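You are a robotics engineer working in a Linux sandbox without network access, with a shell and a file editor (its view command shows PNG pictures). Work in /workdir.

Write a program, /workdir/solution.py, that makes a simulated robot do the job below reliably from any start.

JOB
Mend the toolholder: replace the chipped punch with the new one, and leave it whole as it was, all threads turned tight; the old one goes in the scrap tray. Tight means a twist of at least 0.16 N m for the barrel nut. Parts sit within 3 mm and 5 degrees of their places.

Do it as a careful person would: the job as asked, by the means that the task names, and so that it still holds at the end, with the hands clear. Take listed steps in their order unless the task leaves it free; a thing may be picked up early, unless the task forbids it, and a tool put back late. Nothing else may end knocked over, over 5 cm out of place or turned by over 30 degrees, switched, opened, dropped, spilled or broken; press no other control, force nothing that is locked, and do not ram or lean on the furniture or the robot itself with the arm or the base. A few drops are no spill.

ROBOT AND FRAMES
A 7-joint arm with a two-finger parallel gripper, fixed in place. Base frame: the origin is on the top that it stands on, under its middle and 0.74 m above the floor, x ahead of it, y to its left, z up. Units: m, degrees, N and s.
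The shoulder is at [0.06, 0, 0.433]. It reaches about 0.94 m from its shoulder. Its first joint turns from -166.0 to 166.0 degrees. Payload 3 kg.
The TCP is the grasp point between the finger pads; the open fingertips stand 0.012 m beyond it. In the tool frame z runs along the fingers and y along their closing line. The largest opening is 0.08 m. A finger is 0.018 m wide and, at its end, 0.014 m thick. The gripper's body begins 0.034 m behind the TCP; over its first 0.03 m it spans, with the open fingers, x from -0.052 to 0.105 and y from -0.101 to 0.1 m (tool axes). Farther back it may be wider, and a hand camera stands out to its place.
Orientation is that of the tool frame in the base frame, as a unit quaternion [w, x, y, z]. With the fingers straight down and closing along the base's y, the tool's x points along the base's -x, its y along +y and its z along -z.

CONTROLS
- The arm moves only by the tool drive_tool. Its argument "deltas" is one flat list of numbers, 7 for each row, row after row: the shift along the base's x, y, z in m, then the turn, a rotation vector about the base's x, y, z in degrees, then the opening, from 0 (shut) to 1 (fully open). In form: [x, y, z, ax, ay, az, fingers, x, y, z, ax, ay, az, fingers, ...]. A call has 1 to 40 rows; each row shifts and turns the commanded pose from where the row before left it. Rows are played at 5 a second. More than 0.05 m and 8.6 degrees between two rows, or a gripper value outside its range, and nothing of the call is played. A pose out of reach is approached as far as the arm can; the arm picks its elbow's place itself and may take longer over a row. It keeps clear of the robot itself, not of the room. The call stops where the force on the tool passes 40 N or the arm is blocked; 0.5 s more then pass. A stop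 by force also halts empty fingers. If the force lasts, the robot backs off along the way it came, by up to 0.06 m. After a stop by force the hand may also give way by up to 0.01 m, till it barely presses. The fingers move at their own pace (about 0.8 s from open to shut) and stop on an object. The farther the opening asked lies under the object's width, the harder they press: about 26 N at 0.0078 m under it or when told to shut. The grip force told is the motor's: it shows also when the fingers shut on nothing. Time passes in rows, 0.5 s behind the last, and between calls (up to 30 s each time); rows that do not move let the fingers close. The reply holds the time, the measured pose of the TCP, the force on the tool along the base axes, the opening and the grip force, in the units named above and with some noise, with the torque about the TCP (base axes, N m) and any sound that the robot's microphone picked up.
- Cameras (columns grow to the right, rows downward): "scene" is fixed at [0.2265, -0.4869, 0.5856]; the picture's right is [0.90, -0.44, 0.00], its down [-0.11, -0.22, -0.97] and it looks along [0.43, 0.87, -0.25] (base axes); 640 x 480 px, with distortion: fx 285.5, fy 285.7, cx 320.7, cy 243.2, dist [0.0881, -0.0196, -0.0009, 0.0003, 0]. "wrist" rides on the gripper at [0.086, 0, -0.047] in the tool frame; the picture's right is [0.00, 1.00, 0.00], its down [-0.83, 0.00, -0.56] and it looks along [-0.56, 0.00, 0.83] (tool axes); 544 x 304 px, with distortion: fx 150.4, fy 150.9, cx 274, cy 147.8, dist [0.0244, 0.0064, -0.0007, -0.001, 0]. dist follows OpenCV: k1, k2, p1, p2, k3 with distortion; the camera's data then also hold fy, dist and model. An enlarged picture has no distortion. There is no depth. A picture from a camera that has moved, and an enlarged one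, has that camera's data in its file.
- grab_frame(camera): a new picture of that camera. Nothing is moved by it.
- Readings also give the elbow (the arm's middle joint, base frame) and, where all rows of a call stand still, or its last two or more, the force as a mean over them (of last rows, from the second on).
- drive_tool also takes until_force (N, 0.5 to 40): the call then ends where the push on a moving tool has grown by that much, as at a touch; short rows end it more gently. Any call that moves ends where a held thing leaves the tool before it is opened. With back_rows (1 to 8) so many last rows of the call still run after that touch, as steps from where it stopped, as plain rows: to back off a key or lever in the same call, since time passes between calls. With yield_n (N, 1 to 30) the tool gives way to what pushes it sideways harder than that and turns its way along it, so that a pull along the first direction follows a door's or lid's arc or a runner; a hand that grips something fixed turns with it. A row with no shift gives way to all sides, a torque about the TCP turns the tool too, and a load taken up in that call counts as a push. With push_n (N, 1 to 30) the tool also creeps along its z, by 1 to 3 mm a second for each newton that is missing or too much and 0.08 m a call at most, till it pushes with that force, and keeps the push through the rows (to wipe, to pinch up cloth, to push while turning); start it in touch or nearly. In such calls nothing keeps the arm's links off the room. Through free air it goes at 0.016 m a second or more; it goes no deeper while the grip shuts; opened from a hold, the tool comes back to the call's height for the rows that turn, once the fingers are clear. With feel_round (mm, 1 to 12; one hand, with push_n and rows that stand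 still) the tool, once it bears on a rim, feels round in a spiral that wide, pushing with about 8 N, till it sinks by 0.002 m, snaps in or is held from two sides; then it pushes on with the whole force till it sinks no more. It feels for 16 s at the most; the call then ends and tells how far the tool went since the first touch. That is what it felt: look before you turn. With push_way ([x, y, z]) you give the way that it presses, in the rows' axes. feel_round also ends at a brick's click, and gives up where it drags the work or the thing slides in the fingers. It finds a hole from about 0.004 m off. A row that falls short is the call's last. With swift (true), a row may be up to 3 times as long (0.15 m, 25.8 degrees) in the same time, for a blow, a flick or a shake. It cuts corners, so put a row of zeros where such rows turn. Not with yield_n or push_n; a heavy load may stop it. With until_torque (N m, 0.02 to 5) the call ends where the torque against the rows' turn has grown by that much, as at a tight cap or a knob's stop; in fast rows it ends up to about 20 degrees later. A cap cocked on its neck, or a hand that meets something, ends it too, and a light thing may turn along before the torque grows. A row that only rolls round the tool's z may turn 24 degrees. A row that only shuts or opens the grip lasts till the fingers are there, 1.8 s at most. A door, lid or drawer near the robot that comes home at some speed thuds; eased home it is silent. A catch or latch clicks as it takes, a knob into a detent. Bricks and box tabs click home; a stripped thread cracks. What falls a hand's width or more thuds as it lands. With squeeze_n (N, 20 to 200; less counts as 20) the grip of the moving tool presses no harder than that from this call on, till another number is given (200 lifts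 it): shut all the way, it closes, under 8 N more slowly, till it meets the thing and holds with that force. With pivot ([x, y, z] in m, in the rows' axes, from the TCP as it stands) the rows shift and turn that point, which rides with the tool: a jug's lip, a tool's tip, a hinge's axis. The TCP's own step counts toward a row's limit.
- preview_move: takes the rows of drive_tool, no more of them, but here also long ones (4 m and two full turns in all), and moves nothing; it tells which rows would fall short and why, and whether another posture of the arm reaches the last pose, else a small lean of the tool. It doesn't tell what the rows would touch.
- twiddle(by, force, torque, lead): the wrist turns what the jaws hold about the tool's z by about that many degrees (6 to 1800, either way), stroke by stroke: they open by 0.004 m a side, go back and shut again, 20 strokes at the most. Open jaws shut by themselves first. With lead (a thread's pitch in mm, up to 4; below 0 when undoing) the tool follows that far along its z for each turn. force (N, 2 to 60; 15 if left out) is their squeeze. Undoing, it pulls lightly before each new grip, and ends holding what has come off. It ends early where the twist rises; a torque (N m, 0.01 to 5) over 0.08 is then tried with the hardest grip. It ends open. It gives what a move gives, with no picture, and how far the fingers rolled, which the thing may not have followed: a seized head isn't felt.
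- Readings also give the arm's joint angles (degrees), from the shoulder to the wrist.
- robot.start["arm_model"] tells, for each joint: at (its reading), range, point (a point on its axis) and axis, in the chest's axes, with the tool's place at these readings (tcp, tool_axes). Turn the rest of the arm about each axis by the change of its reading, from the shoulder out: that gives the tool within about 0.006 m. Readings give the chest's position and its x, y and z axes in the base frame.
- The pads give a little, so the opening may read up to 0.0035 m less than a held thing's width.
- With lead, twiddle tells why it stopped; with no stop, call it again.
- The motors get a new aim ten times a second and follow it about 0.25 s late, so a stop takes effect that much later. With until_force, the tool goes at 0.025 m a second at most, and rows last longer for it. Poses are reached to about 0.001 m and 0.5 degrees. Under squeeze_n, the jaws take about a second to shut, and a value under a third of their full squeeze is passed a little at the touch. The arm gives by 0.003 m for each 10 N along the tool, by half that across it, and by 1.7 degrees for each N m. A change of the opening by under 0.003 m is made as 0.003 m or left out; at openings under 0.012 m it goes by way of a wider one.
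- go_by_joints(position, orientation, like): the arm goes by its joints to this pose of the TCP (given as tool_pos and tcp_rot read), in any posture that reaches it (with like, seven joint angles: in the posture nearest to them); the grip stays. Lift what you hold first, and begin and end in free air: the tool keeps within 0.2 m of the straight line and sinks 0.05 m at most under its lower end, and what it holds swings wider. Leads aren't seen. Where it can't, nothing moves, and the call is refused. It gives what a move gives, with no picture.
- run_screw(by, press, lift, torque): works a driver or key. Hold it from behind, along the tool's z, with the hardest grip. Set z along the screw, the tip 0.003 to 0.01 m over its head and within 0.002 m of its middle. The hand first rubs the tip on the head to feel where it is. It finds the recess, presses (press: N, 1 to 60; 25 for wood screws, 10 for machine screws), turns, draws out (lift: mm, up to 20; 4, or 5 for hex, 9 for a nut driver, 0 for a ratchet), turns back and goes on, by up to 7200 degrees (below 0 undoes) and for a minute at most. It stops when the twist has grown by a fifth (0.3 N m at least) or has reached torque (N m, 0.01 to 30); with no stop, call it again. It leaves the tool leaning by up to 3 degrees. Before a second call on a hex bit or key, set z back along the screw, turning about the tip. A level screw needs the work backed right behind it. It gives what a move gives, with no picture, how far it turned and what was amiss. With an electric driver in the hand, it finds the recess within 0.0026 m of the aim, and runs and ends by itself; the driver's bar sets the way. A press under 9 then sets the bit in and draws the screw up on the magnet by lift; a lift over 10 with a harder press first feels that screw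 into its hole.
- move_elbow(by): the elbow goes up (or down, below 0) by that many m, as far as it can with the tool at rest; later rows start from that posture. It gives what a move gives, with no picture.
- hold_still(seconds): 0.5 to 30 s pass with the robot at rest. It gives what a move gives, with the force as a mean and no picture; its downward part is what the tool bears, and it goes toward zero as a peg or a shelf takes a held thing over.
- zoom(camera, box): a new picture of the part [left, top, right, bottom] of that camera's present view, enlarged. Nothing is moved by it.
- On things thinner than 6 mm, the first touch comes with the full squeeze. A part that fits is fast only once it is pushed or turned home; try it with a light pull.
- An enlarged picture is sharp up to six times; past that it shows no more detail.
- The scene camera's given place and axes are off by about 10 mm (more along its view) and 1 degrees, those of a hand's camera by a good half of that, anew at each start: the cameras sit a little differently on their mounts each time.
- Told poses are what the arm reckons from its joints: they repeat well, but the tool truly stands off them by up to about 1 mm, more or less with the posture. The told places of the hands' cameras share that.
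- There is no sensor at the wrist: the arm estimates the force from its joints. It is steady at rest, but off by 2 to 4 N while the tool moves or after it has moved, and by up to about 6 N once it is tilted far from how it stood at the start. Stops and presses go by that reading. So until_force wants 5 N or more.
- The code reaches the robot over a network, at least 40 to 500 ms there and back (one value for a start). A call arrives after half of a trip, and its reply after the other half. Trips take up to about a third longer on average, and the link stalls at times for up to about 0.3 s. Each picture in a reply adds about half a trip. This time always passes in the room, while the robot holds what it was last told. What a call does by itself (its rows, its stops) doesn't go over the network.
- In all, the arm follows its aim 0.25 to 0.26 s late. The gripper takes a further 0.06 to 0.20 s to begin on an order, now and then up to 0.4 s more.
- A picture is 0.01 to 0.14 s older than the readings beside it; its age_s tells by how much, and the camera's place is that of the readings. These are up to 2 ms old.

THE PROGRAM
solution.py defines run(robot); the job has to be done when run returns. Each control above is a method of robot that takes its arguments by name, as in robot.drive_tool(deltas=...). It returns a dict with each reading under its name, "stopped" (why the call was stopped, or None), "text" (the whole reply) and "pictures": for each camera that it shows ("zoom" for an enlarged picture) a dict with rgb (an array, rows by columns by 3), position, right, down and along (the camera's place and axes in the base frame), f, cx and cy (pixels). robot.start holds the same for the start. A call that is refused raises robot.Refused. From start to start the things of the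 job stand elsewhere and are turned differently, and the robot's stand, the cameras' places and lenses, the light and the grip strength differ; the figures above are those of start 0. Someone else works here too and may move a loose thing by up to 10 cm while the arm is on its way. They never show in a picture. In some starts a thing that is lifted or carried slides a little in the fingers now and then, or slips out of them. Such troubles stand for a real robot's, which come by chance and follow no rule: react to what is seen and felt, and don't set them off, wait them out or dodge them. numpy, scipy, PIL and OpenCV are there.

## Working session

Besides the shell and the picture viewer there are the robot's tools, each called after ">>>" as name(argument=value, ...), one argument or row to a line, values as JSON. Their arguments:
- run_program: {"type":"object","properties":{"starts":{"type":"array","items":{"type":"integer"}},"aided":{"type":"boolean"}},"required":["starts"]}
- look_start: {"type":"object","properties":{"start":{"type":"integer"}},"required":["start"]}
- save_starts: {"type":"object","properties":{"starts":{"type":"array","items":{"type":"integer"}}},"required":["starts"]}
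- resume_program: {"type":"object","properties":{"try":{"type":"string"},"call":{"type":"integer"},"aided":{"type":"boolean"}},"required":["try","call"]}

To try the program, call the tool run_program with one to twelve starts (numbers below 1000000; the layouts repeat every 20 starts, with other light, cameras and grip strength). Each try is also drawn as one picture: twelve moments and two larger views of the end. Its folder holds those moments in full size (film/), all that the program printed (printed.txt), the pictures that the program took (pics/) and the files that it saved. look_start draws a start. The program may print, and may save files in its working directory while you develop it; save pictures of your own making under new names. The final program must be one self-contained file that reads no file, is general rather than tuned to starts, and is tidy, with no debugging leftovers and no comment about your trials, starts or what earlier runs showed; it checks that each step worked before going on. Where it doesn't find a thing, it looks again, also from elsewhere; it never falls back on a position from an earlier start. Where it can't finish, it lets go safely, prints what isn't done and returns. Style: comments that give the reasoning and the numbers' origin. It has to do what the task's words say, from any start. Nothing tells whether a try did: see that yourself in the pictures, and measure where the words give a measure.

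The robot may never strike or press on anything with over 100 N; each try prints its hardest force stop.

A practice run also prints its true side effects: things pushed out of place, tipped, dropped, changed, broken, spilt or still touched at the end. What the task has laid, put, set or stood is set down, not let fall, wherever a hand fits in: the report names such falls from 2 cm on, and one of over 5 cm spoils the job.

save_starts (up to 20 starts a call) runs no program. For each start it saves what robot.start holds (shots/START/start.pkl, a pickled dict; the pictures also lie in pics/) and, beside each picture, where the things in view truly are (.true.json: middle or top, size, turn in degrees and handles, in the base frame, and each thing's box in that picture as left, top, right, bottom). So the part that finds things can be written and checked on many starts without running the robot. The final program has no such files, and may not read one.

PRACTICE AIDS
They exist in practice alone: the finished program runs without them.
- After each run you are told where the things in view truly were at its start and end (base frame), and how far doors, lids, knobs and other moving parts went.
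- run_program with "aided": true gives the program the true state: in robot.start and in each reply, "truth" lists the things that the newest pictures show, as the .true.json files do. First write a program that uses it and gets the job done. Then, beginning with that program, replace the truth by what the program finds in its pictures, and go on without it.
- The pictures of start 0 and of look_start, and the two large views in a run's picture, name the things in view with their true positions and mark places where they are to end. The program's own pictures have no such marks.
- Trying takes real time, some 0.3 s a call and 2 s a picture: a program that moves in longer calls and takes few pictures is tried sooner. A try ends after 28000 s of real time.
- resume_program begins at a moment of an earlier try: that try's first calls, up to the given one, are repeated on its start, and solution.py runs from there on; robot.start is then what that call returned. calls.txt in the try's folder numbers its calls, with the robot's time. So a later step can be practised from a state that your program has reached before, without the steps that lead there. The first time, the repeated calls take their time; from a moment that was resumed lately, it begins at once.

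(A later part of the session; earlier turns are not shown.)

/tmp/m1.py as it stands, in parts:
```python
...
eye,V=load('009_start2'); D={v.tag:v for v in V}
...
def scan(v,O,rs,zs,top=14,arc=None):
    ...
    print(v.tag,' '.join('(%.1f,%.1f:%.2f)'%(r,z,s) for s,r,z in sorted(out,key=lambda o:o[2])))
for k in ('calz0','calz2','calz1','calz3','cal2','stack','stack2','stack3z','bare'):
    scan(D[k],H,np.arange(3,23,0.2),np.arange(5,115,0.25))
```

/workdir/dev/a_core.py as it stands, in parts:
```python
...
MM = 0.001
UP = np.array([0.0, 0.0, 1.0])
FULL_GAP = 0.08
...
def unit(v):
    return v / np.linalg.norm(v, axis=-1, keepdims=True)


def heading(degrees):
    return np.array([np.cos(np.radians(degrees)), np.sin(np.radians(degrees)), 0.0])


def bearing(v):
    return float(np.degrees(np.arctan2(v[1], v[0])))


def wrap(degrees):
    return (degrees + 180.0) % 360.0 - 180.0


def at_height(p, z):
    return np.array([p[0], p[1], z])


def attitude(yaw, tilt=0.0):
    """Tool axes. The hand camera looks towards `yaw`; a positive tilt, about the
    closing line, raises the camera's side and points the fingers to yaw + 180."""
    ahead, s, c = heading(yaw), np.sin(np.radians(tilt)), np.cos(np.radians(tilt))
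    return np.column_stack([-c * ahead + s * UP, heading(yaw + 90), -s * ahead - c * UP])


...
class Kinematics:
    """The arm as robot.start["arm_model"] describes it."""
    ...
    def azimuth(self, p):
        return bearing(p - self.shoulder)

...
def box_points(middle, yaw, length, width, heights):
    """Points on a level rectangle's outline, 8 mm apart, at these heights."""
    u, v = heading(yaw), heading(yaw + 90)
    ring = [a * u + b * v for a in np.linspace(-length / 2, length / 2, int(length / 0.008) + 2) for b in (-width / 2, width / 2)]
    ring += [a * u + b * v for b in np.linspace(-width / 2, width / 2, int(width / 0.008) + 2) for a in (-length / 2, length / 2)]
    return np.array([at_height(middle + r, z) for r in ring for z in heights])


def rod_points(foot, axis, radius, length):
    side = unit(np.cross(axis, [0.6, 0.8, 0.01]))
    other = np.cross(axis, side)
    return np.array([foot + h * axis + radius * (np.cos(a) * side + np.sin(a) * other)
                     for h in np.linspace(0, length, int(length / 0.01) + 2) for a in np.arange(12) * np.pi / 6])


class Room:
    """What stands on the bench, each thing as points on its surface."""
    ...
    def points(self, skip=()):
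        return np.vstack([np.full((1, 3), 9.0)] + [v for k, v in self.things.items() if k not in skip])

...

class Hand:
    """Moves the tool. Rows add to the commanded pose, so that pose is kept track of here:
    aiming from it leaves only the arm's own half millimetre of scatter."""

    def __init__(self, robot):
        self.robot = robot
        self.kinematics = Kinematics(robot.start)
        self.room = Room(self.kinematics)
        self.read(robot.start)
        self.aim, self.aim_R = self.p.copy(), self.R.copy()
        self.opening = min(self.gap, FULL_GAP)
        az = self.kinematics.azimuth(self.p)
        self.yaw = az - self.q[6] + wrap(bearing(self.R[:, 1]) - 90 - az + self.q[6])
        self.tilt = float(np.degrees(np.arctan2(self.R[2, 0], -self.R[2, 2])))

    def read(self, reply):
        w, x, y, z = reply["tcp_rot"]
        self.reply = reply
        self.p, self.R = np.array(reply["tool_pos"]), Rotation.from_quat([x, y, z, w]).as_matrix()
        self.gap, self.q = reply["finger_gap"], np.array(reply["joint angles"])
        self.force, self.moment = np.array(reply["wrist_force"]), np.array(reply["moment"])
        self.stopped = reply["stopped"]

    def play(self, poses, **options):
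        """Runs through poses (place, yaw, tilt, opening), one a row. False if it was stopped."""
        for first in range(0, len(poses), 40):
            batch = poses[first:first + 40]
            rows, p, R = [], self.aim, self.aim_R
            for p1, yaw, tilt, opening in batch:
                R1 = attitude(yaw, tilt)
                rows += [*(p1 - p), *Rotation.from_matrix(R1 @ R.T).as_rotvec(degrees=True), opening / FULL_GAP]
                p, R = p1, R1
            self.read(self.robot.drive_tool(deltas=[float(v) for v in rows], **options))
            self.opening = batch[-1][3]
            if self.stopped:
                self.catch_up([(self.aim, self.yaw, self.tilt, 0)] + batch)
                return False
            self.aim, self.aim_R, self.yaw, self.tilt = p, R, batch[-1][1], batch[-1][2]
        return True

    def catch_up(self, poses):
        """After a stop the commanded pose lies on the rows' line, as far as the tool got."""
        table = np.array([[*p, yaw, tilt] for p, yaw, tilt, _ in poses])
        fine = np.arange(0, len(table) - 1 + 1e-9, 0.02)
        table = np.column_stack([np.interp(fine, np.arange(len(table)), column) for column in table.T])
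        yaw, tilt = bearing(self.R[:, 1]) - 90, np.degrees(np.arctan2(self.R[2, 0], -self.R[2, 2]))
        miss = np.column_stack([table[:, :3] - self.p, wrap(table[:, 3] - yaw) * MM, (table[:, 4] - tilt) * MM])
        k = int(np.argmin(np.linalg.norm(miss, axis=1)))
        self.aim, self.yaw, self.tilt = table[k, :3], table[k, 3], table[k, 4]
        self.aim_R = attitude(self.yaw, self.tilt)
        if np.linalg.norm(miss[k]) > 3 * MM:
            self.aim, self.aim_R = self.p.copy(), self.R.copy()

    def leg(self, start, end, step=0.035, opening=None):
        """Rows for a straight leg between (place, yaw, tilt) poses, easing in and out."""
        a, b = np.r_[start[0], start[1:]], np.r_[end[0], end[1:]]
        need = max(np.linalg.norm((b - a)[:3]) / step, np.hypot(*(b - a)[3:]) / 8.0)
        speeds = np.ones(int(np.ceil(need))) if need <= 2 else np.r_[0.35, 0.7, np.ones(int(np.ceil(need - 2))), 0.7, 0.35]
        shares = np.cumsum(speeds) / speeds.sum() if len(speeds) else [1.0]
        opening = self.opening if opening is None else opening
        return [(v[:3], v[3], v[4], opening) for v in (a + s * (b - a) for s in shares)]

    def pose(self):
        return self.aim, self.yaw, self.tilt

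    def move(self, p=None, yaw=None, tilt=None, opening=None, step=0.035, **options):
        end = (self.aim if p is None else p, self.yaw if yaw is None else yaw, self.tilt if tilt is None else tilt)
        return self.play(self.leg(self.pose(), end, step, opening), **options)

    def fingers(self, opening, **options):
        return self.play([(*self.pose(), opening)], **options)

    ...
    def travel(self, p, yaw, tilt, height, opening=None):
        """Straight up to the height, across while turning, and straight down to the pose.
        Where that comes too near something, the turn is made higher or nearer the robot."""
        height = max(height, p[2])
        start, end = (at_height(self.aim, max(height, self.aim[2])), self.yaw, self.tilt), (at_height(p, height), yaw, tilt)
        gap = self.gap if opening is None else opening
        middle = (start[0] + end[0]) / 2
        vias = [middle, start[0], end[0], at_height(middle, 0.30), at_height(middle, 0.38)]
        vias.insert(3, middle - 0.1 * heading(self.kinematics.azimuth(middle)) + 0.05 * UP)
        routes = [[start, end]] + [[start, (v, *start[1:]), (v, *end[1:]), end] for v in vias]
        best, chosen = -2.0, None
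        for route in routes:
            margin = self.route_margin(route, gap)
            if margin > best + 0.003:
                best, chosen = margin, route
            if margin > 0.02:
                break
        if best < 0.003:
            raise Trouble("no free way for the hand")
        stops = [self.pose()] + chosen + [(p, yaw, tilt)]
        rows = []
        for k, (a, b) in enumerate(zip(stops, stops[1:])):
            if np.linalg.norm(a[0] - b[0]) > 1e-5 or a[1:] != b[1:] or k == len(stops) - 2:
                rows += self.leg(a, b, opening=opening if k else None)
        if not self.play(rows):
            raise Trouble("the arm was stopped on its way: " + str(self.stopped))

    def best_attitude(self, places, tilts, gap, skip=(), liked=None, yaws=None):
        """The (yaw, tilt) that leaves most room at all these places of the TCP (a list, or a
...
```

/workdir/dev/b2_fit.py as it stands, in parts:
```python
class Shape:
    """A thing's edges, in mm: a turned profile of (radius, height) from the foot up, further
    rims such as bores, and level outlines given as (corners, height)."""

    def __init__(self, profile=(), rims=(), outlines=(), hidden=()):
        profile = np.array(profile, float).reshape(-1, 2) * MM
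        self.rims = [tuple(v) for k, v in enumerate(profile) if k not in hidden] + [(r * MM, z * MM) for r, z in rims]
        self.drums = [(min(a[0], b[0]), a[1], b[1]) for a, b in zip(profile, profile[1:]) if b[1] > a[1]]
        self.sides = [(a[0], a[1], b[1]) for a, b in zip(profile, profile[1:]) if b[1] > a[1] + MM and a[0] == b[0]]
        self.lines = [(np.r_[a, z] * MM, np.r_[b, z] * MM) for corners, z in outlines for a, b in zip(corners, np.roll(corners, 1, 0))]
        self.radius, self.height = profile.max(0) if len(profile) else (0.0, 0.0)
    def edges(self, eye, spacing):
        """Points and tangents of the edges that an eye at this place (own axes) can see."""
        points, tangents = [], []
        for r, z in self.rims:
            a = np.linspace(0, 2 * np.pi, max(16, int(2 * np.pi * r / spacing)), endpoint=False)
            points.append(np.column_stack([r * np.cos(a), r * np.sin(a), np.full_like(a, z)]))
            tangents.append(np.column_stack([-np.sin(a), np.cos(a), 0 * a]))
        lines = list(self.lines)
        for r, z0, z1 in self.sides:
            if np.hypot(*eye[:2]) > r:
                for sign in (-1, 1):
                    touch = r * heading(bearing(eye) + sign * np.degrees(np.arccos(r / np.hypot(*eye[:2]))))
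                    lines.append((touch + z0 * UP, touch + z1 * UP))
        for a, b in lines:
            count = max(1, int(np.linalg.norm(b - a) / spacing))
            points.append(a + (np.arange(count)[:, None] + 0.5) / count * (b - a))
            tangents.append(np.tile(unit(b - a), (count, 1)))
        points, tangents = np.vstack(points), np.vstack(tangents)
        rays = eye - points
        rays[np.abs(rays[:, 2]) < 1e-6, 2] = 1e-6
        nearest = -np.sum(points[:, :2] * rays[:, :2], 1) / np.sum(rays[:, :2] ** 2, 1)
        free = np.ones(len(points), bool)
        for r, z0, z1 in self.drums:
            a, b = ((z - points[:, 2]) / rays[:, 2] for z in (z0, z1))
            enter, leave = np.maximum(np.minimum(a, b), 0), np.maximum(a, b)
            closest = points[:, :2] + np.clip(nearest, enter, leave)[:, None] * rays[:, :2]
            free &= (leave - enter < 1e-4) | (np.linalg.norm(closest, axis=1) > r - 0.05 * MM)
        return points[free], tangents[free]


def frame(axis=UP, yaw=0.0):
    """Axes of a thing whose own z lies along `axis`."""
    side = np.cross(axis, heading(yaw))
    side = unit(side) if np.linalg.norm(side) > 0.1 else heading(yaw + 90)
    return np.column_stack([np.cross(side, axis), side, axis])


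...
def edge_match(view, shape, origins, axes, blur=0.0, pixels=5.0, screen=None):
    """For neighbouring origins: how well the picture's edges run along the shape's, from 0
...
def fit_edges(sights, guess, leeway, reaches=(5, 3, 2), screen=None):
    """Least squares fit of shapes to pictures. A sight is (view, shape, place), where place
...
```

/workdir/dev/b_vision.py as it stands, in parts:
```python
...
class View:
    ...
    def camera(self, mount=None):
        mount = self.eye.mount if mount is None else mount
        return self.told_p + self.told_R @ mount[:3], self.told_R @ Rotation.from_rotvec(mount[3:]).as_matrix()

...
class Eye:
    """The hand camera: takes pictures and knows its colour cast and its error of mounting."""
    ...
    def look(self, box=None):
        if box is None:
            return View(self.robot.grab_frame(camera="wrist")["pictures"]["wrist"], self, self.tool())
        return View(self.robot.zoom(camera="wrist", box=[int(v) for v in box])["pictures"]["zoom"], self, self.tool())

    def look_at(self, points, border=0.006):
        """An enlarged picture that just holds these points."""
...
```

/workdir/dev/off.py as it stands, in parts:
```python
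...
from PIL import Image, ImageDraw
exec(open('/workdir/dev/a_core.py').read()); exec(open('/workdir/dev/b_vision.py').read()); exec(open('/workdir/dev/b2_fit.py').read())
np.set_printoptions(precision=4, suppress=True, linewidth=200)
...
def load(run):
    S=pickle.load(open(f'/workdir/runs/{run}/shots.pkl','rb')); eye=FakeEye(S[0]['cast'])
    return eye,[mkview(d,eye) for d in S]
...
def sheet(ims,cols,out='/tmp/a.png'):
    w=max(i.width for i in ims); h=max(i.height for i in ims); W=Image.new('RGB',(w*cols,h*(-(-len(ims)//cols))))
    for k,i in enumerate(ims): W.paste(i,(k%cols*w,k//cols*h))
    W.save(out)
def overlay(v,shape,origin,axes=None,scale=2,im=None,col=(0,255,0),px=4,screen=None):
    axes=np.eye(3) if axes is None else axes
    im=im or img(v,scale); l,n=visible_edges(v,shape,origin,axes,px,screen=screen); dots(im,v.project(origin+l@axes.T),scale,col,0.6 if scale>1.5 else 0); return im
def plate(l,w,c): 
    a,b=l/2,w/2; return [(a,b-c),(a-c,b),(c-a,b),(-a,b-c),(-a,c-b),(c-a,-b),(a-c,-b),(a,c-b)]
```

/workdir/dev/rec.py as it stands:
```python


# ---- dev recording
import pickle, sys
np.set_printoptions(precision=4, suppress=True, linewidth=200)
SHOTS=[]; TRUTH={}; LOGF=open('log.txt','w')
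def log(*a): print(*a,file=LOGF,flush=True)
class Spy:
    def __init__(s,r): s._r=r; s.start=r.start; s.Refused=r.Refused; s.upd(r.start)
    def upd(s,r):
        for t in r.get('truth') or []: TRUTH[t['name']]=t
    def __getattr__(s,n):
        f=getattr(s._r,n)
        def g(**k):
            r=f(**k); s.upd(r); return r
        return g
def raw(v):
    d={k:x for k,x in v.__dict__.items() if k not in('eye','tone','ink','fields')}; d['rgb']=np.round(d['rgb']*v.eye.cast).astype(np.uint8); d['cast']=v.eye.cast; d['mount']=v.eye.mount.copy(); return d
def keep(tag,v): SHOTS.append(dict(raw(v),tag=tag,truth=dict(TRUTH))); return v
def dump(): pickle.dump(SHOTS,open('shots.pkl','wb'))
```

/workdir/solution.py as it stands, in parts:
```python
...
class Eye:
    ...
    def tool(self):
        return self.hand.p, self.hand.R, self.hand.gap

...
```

View /tmp/a.png

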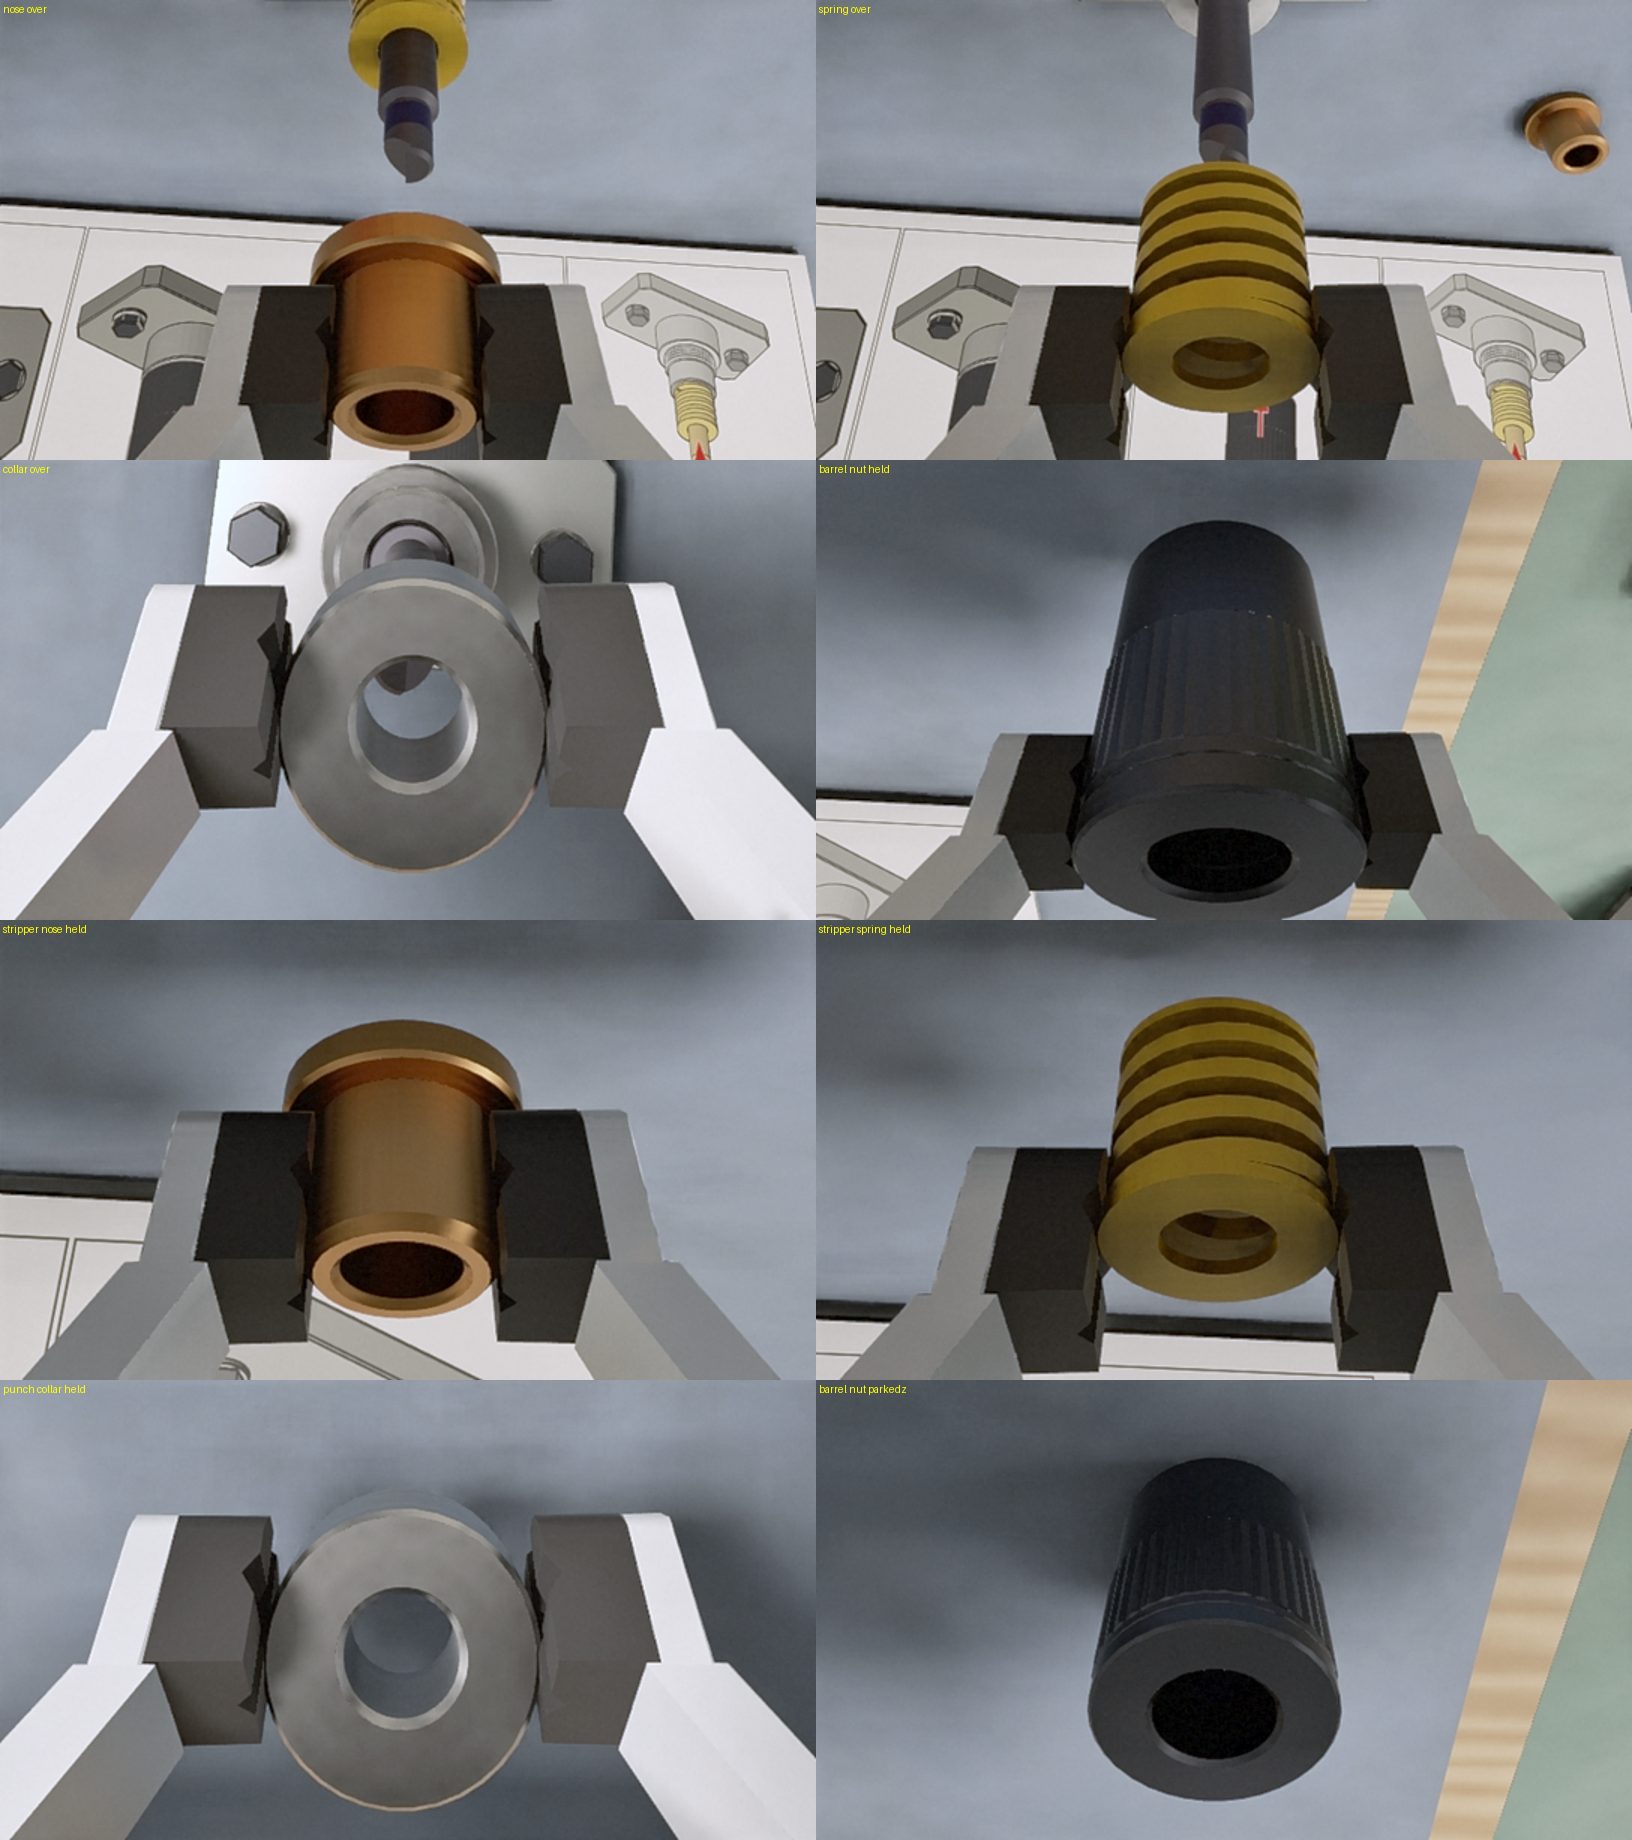

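View /tmp/b.png

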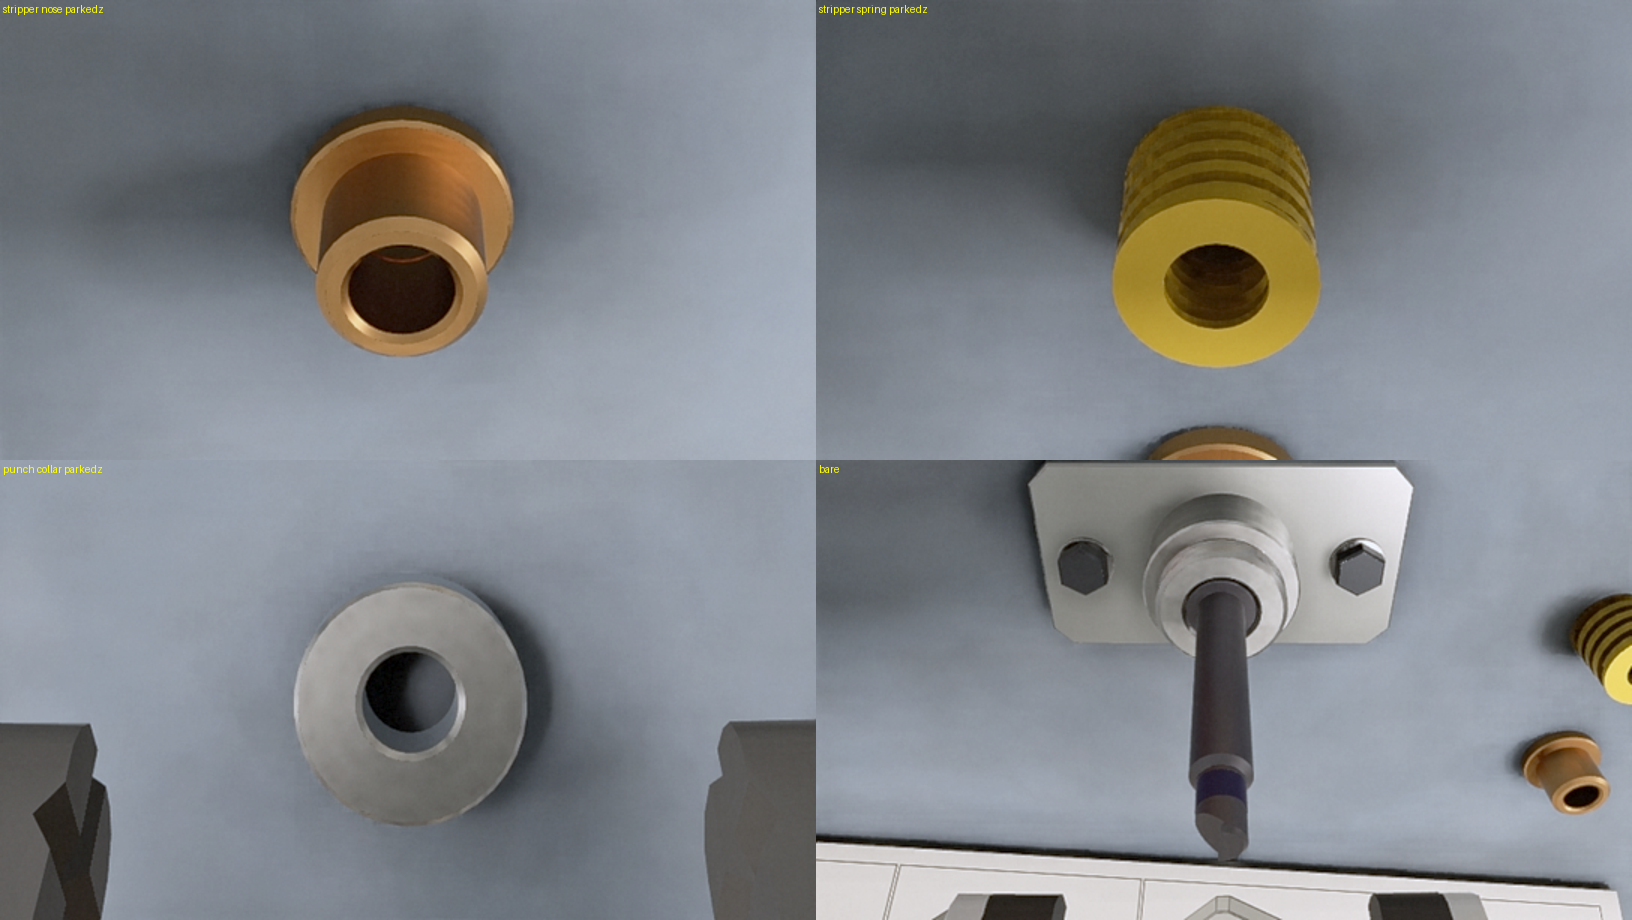

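```bash
cd /workdir && tail -3 runs/009_start2/calls.txt | cut -c1-200 && python3 - <<'E'
import re
s=open('dev/a_core.py').read()
a=s.index('class Hand:'); b=s.index('    def leg(self')
new='''class Hand:
    """Moves the tool. Rows add to the commanded pose, which is not told, so it is reckoned
    here (aim) beside the pose that is wanted (goal, yaw, tilt)."""

    def __init__(self, robot):
        self.robot = robot
        self.kinematics = Kinematics(robot.start)
        self.room = Room(self.kinematics)
        self.read(robot.start)
        self.opening = min(self.gap, FULL_GAP)
        self.yaw = self.kinematics.azimuth(self.p) - self.q[6]
        self.stay()

    def read(self, reply):
        w, x, y, z = reply["tcp_rot"]
        self.reply = reply
        self.p, self.R = np.array(reply["tool_pos"]), Rotation.from_quat([x, y, z, w]).as_matrix()
        self.gap, self.q = reply["finger_gap"], np.array(reply["joint angles"])
        self.force, self.moment = np.array(reply["wrist_force"]), np.array(reply["moment"])
        self.stopped = reply["stopped"]

    def stay(self, near_yaw=None):
        """Takes the measured pose for both the commanded and the wanted one."""
        near_yaw = self.yaw if near_yaw is None else near_yaw
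        self.yaw = near_yaw + wrap(bearing(self.R[:, 1]) - 90 - near_yaw)
        self.tilt = float(np.degrees(np.arctan2(self.R[2, 0], -self.R[2, 2])))
        self.goal, self.aim, self.aim_R = self.p.copy(), self.p.copy(), self.R.copy()

    def play(self, poses, free=True, **options):
        """Runs through poses (place, yaw, tilt, opening), one a row. False if it was stopped.
        In free air the next call makes up for what this one missed; in touch it must not."""
        for first in range(0, len(poses), 40):
            batch = poses[first:first + 40]
            rows, p, R = [], self.aim, self.aim_R
            for p1, yaw, tilt, opening in batch:
                R1 = attitude(yaw, tilt)
                rows += [*(p1 - p), *Rotation.from_matrix(R1 @ R.T).as_rotvec(degrees=True), opening / FULL_GAP]
                p, R = p1, R1
            self.read(self.robot.drive_tool(deltas=[float(v) for v in rows], **options))
            self.opening = batch[-1][3]
            if self.stopped:
                self.stay(min(batch, key=lambda row: np.linalg.norm(row[0] - self.p)
                              + np.linalg.norm(attitude(*row[1:3]) - self.R))[1])
                return False
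            self.goal, self.yaw, self.tilt, _ = batch[-1]
            gain = 0.8 * free
            self.aim = p + gain * (self.p - p)
            self.aim_R = Rotation.from_rotvec(gain * Rotation.from_matrix(self.R @ R.T).as_rotvec()).as_matrix() @ R
        return True

'''
s=s[:a]+new+s[b:]
s=s.replace("return self.aim, self.yaw, self.tilt","return self.goal, self.yaw, self.tilt").replace("end = (self.aim if p is None","end = (self.goal if p is None").replace("at_height(self.aim, max(height, self.aim[2]))","at_height(self.goal, max(height, self.goal[2]))")
s=s.replace("speeds = np.ones(int(np.ceil(need))) if need <= 2","speeds = np.ones(int(np.ceil(need))) if need <= 2")
s=s.replace("need = max(np.linalg.norm((b - a)[:3]) / step, np.hypot(*(b - a)[3:]) / 8.0)","need = max(np.linalg.norm((b - a)[:3]) / step, np.hypot(*(b - a)[3:]) / 7.5)")
open('dev/a_core.py','w').write(s)
E
cat > dev/e6.py <<'E'
def run(robot):
    print(list(robot.start.keys()))
    import os; print(os.getcwd(), os.path.exists('/workdir/shots/2/start.pkl'))
E
cp dev/e6.py solution.py; wc -l runs/009_start2/calls.txt
```

```text
104 186.2 s grab_frame
105 186.4 s zoom
106 189.6 s drive_tool
106 runs/009_start2/calls.txt
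```

>>> resume_program(
  try="009_start2",
  call=106,
  aided=true,
)

```text
start 2: the program ran to its end; ended at 190 s after 0 calls; force stops 0; side effects: none; picture: runs/010_start2/film.png
truly, at the start (base frame, m): new punch middle [0.294, 0.747, 0.05], turned 47.0 degrees; stripper nose middle [0.184, 0.587, 0.088], turned 45.0 degrees; barrel nut middle [0.184, 0.587, 0.06], turned 45.0 degrees; chipped punch middle [0.184, 0.587, 0.071], turned 45.0 degrees; unit scrap top [0.378, 0.601, 0.004], turned 33.0 degrees; scrap tray middle [0.378, 0.601, 0.014], turned 33.0 degrees
truly, at the end (base frame, m): new punch middle [0.294, 0.747, 0.05], turned 47.0 degrees; punch collar middle [0.114, 0.461, 0.007], turned 45.0 degrees; stripper spring middle [0.071, 0.517, 0.012], turned 45.0 degrees; stripper nose middle [0.029, 0.559, 0.011], turned 45.0 degrees; barrel nut middle [-0.02, 0.425, 0.029], turned 109.0 degrees; chipped punch middle [0.184, 0.587, 0.071], turned 45.0 degrees; unit scrap top [0.378, 0.601, 0.004], turned 33.0 degrees; scrap tray middle [0.378, 0.601, 0.014], turned 33.0 degrees; leaflet middle [0.041, 0.789, 0.133], turned 39.0 degrees; punch block middle [0.31, 0.764, 0.011], turned 47.0 degrees
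['stopped', 'text', 'clock', 'tool_pos', 'tcp_rot', 'wrist_force', 'moment', 'finger_gap', 'grip_force', 'joint angles', 'elbow', "joints allow a turn about the tool's z of", 'chest position', 'chest axes', 'truth', 'pictures', 'arm_model']
/workdir/runs/010_start2 True
```

```bash
cd /workdir && cat > /tmp/m2.py <<'E'
exec(open('/tmp/m1.py').read().split("for k in ('calz0'")[0])
NUT = Shape([(21,0),(21,56.4),(20.3,57)], rims=[(11.4,57)])
NOSE = Shape([(14,0),(14,3.5),(13.5,4),(10,4),(10,20),(9,21)], rims=[(7,21)])
SPRING = Shape([(13,0),(13,24)], rims=[(6.6,24)])
COLLAR = Shape([(15,0),(15,13.4),(14.4,14)], rims=[(7.2,14)])
PUNCH = Shape([(9,0),(9,7.5),(6,7.5),(6,64),(4.5,65.5),(4.5,79.2),(3.7,80)],hidden=(0,1,2))
ims=[]
for tag,S,g in [('barrel nut parkedz',NUT,(-.0213,.4251,0)),('stripper nose parkedz',NOSE,(.0279,.5597,0)),('stripper spring parkedz',SPRING,(.0701,.5176,0)),('punch collar parkedz',COLLAR,(.1124,.4617,0)),('newz',PUNCH,(.292,.747,.010))]:
    v=D[tag]
    x,s=fit_edges([(v,S,lambda x:(np.r_[x,g[2]],np.eye(3),None))],g[:2],[.005,.005],(15,8,5,3,2)); print(tag,x,s)
    O=np.r_[x,g[2]]
    scan(v,O,np.arange(3,23,0.1),np.arange(-2,S.height*1000+3,0.2),10); ims.append(overlay(v,S,O,scale=1.5))
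# plate
def unproj(v,uv,z):
    c,C=v.camera(); d=C@np.r_[(np.array(uv)-v.centre)/v.focal,1]; return c+d*(z-c[2])/d[2]
best=[]
vs=[D[k] for k in ('cal0','cal1','cal2','cal3','stack3z','bare')]
def sc(p):
    l,w,c,z,yaw=p; S=Shape([(21,20),(21,30)],outlines=[(plate(l,w,c),z)],hidden=(0,1)); S.sides=[]
    return -np.mean([edge_match(v,S,H,frame(UP,yaw),0.7,3)[0] for v in vs])
for z in (8,10,12,14,16):
  for l in (96,100,104):
    for w in (56,60,64):
      best.append((sc((l,w,5,z,45)),l,w,z))
best.sort(); print(best[:3])
r=optimize.minimize(sc,[best[0][1],best[0][2],5,best[0][3],45],method='Nelder-Mead',options=dict(initial_simplex=np.array([best[0][1],best[0][2],5,best[0][3],45])+np.r_[np.zeros((1,5)),np.eye(5)],maxfev=150)); print(r.x,r.fun)
l,w,c,z,yaw=r.x
ims.append(overlay(D['bare'],Shape([(21,z),(21,29),(20,30),(17.6,30),(17.6,38),(16.6,39)],rims=[(10.2,39)],outlines=[(plate(l,w,c),z)]),H,frame(UP,yaw),1.5))
sheet(ims,2)
E
python3 /tmp/m2.py
```

```text
[ 0.1821  0.5868  0.0006 -0.0043  0.0007 -0.0126  0.0025  0.0018] 0.6923641703377387
barrel nut parkedz [-0.0215  0.4247] 0.7862190812720848
barrel nut parkedz (20.0,-2.0:0.57) (20.8,0.6:0.51) (21.2,1.8:0.53) (21.8,3.2:0.49) (22.3,4.4:0.48) (22.7,54.4:0.52) (10.5,55.8:0.86) (20.9,56.4:0.83) (20.4,57.0:0.78) (11.4,57.0:0.66)
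stripper nose parkedz [0.0271 0.5593] 0.6052998605299861
stripper nose parkedz (14.1,4.2:0.69) (13.7,5.4:0.60) (8.4,16.6:0.59) (9.2,17.8:0.55) (6.3,19.6:0.90) (10.0,19.6:0.83) (7.1,20.8:0.80) (8.9,21.0:0.57) (7.9,22.6:0.62) (7.3,23.4:0.56)
stripper spring parkedz [0.0697 0.5166] 0.92
stripper spring parkedz (12.2,-1.8:0.52) (13.0,0.4:0.55) (13.3,13.2:0.50) (12.8,14.2:0.52) (13.2,15.0:0.54) (3.5,19.0:0.56) (5.2,21.6:0.61) (14.1,22.0:0.59) (6.5,24.0:0.90) (13.0,24.0:0.82)
punch collar parkedz [0.1124 0.4608] 0.8896247240618101
punch collar parkedz (5.2,-1.0:0.49) (5.8,3.8:0.82) (16.0,7.2:0.44) (6.2,13.2:0.86) (4.0,13.2:0.41) (15.0,13.4:0.71) (14.4,13.6:0.54) (7.1,14.0:0.74) (3.4,16.2:0.38) (6.7,16.4:0.69)
newz [0.2919 0.7471] 0.9246031746031746
newz (8.9,8.0:0.72) (10.1,10.0:0.72) (10.7,11.8:0.75) (9.8,14.8:0.63) (6.3,54.2:0.62) (5.9,64.0:0.70) (4.5,65.6:0.65) (5.1,66.6:0.65) (4.5,79.0:0.87) (3.7,79.8:0.77)
[(np.float64(-0.6378106813734319), 104, 56, 12), (np.float64(-0.5983827585392477), 104, 56, 10), (np.float64(-0.5052827300835501), 100, 56, 12)]
[103.2113  57.0558   5.7682  11.3423  44.8848] -0.7310090961351996
```

View /tmp/a.png

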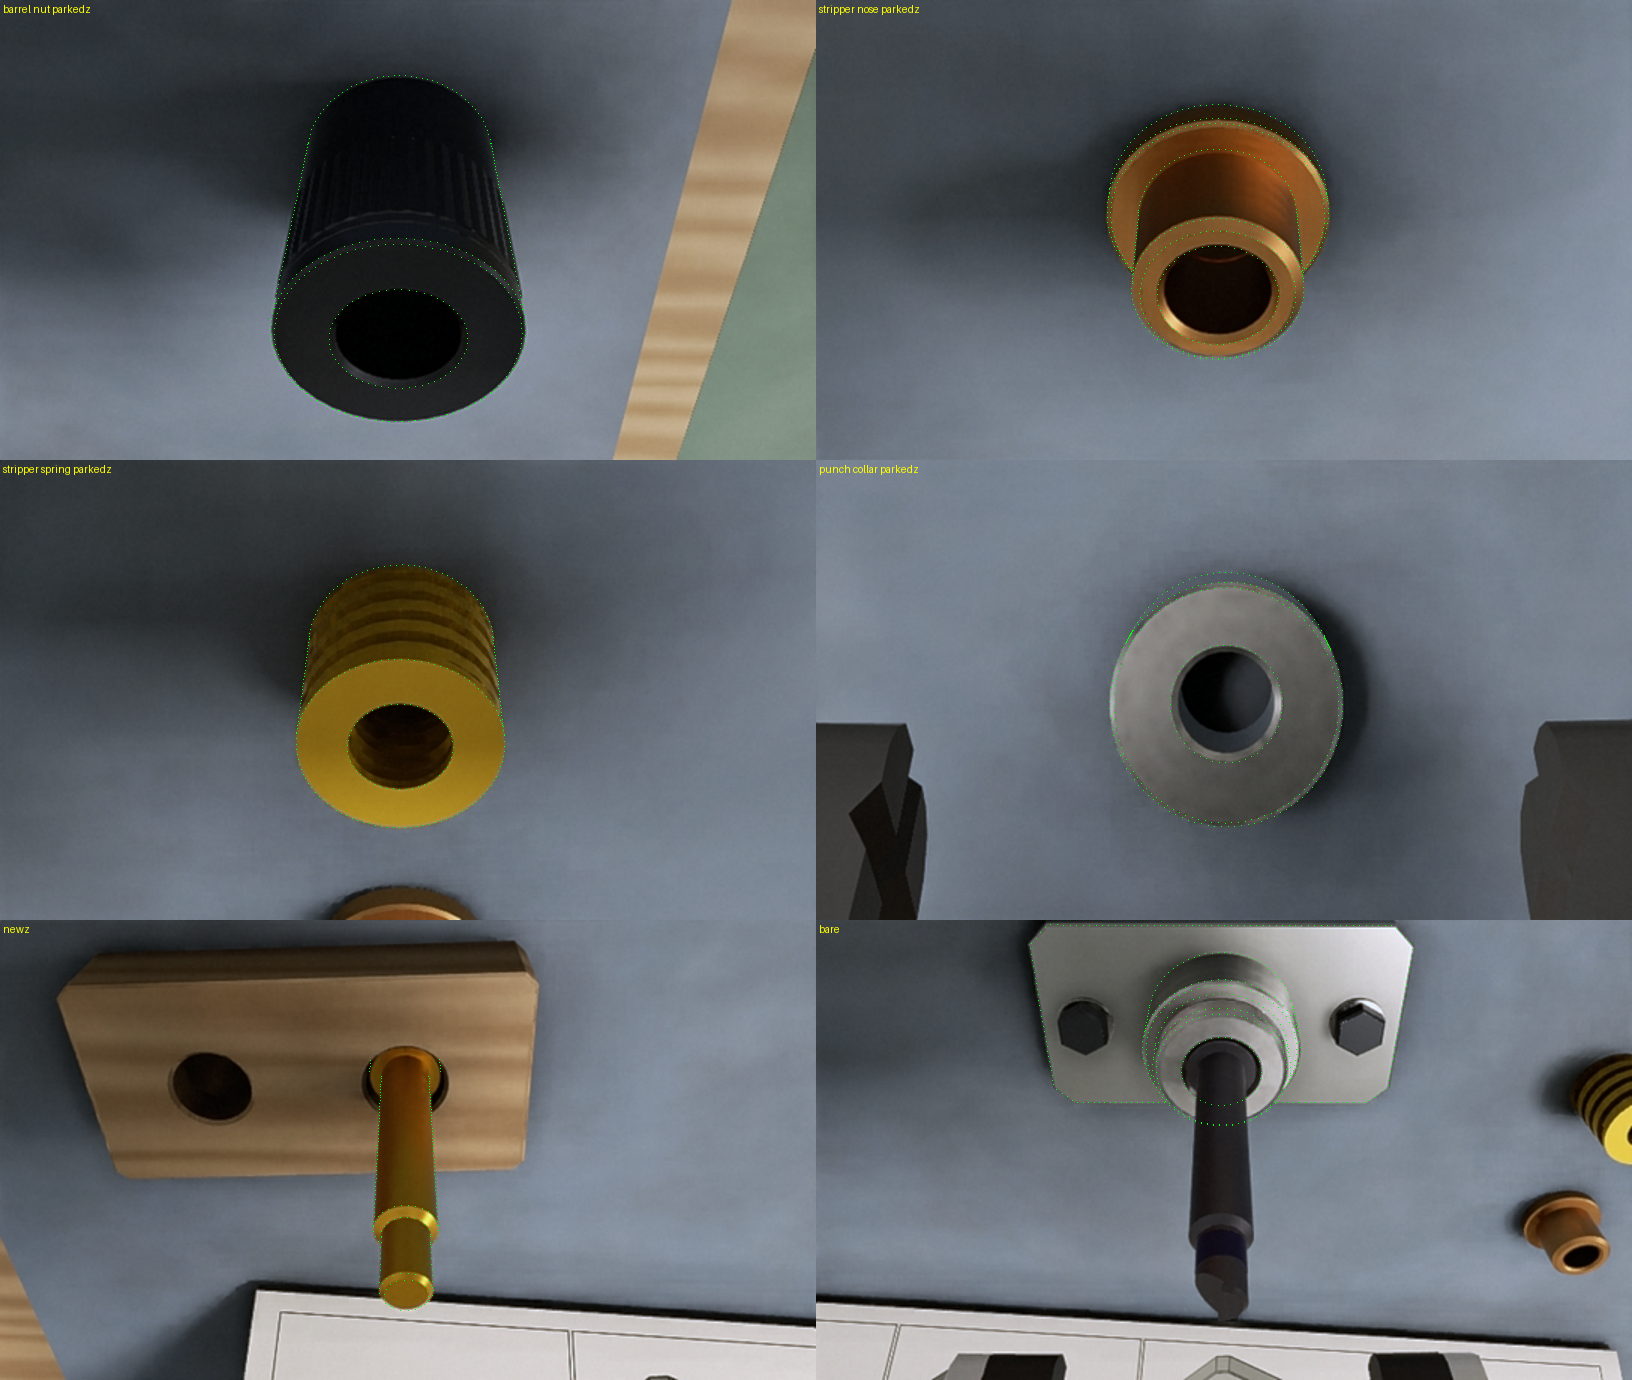

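```bash
cd /workdir
python3 - <<'E'
s=open('/workdir/dev/b2_fit.py').read()
s=s.replace('''    """A thing's edges, in mm: a turned profile of (radius, height) from the foot up, further
    rims such as bores, and level outlines given as (corners, height)."""''','''    """A thing's edges, in mm: a turned profile of (radius, height) from the foot up, the rims
    of bores, and level outlines given as (corners, height)."""''')
s=s.replace('''            free &= (leave - enter < 1e-4) | (np.linalg.norm(closest, axis=1) > r - 0.05 * MM)
''','''            bore = (np.linalg.norm(points[:, :2], axis=1) < r - MM) & (points[:, 2] > z1 - 1.3 * MM) & (rays[:, 2] > 0)
            free &= (leave - enter < 1e-4) | bore | (np.linalg.norm(closest, axis=1) > r - 0.05 * MM)
''')
open('/workdir/dev/b2_fit.py','w').write(s)
E
cat > dev/e6.py <<'E'
NUT = Shape([(21,0),(21,56.4),(20.3,57)], rims=[(10.5,56)])
NOSE = Shape([(14,0),(14,4.2),(13.3,5),(10,5),(10,19.8),(8.9,21)], rims=[(6.3,20)],hidden=(2,))
SPRING = Shape([(13,0),(13,24)], rims=[(6.5,24)])
COLLAR = Shape([(15,0),(15,13.4),(14.4,14)], rims=[(6.25,13.2)],hidden=(2,))
PUNCH = Shape([(9,0),(9,8),(6,8),(6,64),(4.5,65.6),(4.5,79),(3.7,80)],hidden=(2,))
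def run(robot):
    robot=Spy(robot); h=Hand(robot); eye=Eye(robot,h); T=TRUTH
    eye.cast=pickle.load(open('/workdir/runs/009_start2/shots.pkl','rb'))[0]['cast']
    eye.mount=np.array([0.0006,-0.0043,0.0007,-0.0126,0.0025,0.0018]); eye.doubt=0.002
    def show(tag): log(tag,'t',h.reply['clock'],'err',((h.p-h.goal)*1000).round(1),'p',h.p,'F',h.force,'M',h.moment,'gap',h.gap,'q',h.q.round(),(h.stopped or '')[:60], h.reply.get('sound',''))
    def tell(*ns):
        for n in ns: log('     ',n,T[n]['centre'],T[n]['yaw'],T[n].get('tilt'),T[n].get('foot_top_z'))
    def snap(tag,P=None,rad=0.03):
        return keep(tag,eye.look() if P is None else eye.look_at([P],rad*0.7))
    def locate(name,S,g):
        g=np.array(g); v=keep(name+' at',eye.look_at([g,g+S.height*UP],S.radius+0.004))
        x,s=fit_edges([(v,S,lambda x:(np.r_[x,g[2]],np.eye(3),None))],g[:2],[.005,.005],(15,8,5,3,2)); log('locate',name,x,s); return np.r_[x,g[2]]
    def inhand(name,S,foot,lean):
        ax=lambda l: h.R@attitude(0,l)[2]
        o=h.p+h.R@foot; v=keep(name+' held',eye.look_at([o,o+S.height*ax(lean)],S.radius+0.003))
        x,s=fit_edges([(v,S,lambda x:(h.p+h.R@x[:3],frame(ax(x[3])),None))],np.r_[foot,lean],[.002,.001,.002,3],(15,8,5,3,2)); log('inhand',name,(x[:3]-foot)*1000,x[3]-lean,s); return x[:3],x[3]
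    try:
        H=np.array([0.1821,0.5868,0]); by=45; Y=by+90
        lc=np.array([0.041,0.789,0.133]); n=heading(129)
        h.room.things['leaflet']=np.array([at_height(lc,z)+n*(-0.0965+z*0.4)+heading(39)*a for a in np.linspace(-.21,.21,29) for z in np.linspace(0,.265,19)])
        N=np.array([.2919,.7471,0.010]); TR=np.array([.377,.601,0]); ty=33
        h.room.things['new']=rod_points(N,UP,0.006,0.08)
        h.room.things['block']=box_points(N+0.024*heading(47),47,0.11,0.056,[0.022])
        h.room.things['tray']=box_points(TR,ty,0.14,0.085,[0.014,0.028])
        h.room.things['base']=np.r_[box_points(H,by,0.1,0.06,[0.018]),rod_points(H,UP,0.02,0.039)]
        park=dict(nut=(NUT,(-0.0215,0.4247,0)),nose=(NOSE,(0.0271,0.5593,0)),spring=(SPRING,(0.0697,0.5166,0)),collar=(COLLAR,(0.1124,0.4608,0)))
        for k,(S,p) in park.items(): h.room.things[k]=rod_points(np.array(p),UP,S.radius,S.height)
        # old punch
        G=0.050; F=H+0.031*UP
        t0=45
        room,yaw,tilt=h.best_attitude([F+G*UP,H+0.14*UP],[t0],0.035,skip=('base',),liked=Y-180); log(room,yaw,tilt)
        h.travel(H+0.15*UP,yaw,tilt,0.16,opening=0.035); show('over old')
        h.move(F+G*UP,step=0.012); h.fingers(0,free=False); show('old gripped'); foot=(F-h.p)@h.R; 
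        h.move(h.goal+0.08*UP,step=0.01); inhand('old',PUNCH,foot,tilt); tell('chipped punch')
        def spots(yaw,tilt):
            R=attitude(yaw,tilt); ax=R@attitude(0,t0)[2]
            f=TR+(0.004+0.009*np.hypot(*ax[:2]))*UP-0.04*unit(at_height(ax,0))
            return [f-R@foot,f-R@foot+0.06*UP]
        res=h.best_attitude(spots,[-30,-25,-20],0.03,liked=Y,yaws=[ty+k+j for k in (0,180) for j in (-30,-15,0,15,30)]); log(res); room,yaw,tilt=res
        p=spots(yaw,tilt)[0]
        h.travel(p+0.05*UP,yaw,tilt,0.16); snap('over tray'); show('over tray'); tell('chipped punch')
        h.move(p+0.004*UP,step=0.012); h.move(p-0.003*UP,step=0.001,until_force=5); show('in tray'); tell('chipped punch'); snap('in tray')
        h.fingers(0.03); show('let go'); h.move(h.goal+0.1*UP); snap('tray after'); tell('chipped punch')
        # new punch
        h.travel(N+0.115*UP,Y,0,0.15,opening=0.035); N=locate('new',PUNCH,N); G=0.057
        h.move(N+0.1*UP); h.move(N+G*UP,step=0.012); show('at new'); h.fingers(0,free=False); show('new gripped'); foot=(N-h.p)@h.R; del h.room.things['new']
        h.move(h.goal+0.06*UP,step=0.01)
        def fit_on(name,S,foot,lean,z0,z1,yaw,op,push=6):
            h.travel(H+z0*UP-attitude(yaw,lean)@foot,yaw,lean,z0+0.02+abs(foot[2])); foot,lean=inhand(name,S,foot,lean)
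            R=attitude(yaw,lean); h.move(H+z0*UP-R@foot,tilt=lean); show(name+' over'); snap(name+' over',H+z0*UP,0.03)
            ok=h.move(H+(z1+0.003)*UP-R@foot,step=0.004,until_force=8,free=False); show(name+' slid')
            h.move(H+(z1-0.004)*UP-R@foot,step=0.001,until_force=push,free=False); show(name+' seated'); log('   foot at',(h.p+h.R@foot-H)*1000)
            snap(name+' seated')
            if op:
                h.fingers(op); h.move(at_height(h.goal,0.14),step=0.02); snap(name+' after',H+0.07*UP,0.05)
        fit_on('new',PUNCH,foot,0,0.046,0.031,Y,0.035); tell('new punch')
        h.room.things['punch']=rod_points(H+0.031*UP,UP,0.006,0.08)
        for name,G,yaw,tilt,op,z1 in [('collar',0.015,-40,45,0.045,0.039),('spring',0.022,Y,0,0.04,0.053),('nose',0.018,Y,0,0.04,0.077),('nut',0.051,Y,0,0.06,0.0375)]:
            S,p=park[name]; p=np.array(p)
            h.travel(p+(S.height+0.035)*UP,yaw,tilt,0.16,opening=op); p=locate(name,S,p)
            h.move(p+(S.height+0.02)*UP); h.move(p+G*UP,step=0.012); show('at '+name); h.fingers(0,free=False); show(name+' gripped'); foot=(p-h.p)@h.R; del h.room.things[name]
            h.move(h.goal+0.03*UP,step=0.01)
            fit_on(name,S,foot,tilt,0.117,z1,yaw if name!='nut' else Y+60,op if name!='nut' else 0)
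            tell({'nut':'barrel nut','collar':'punch collar'}.get(name,'stripper '+name),'new punch')
    finally:
        dump()
E
cat dev/a_core.py dev/b_vision.py dev/b2_fit.py dev/rec.py dev/e6.py > solution.py
```

```text
(no output)
```

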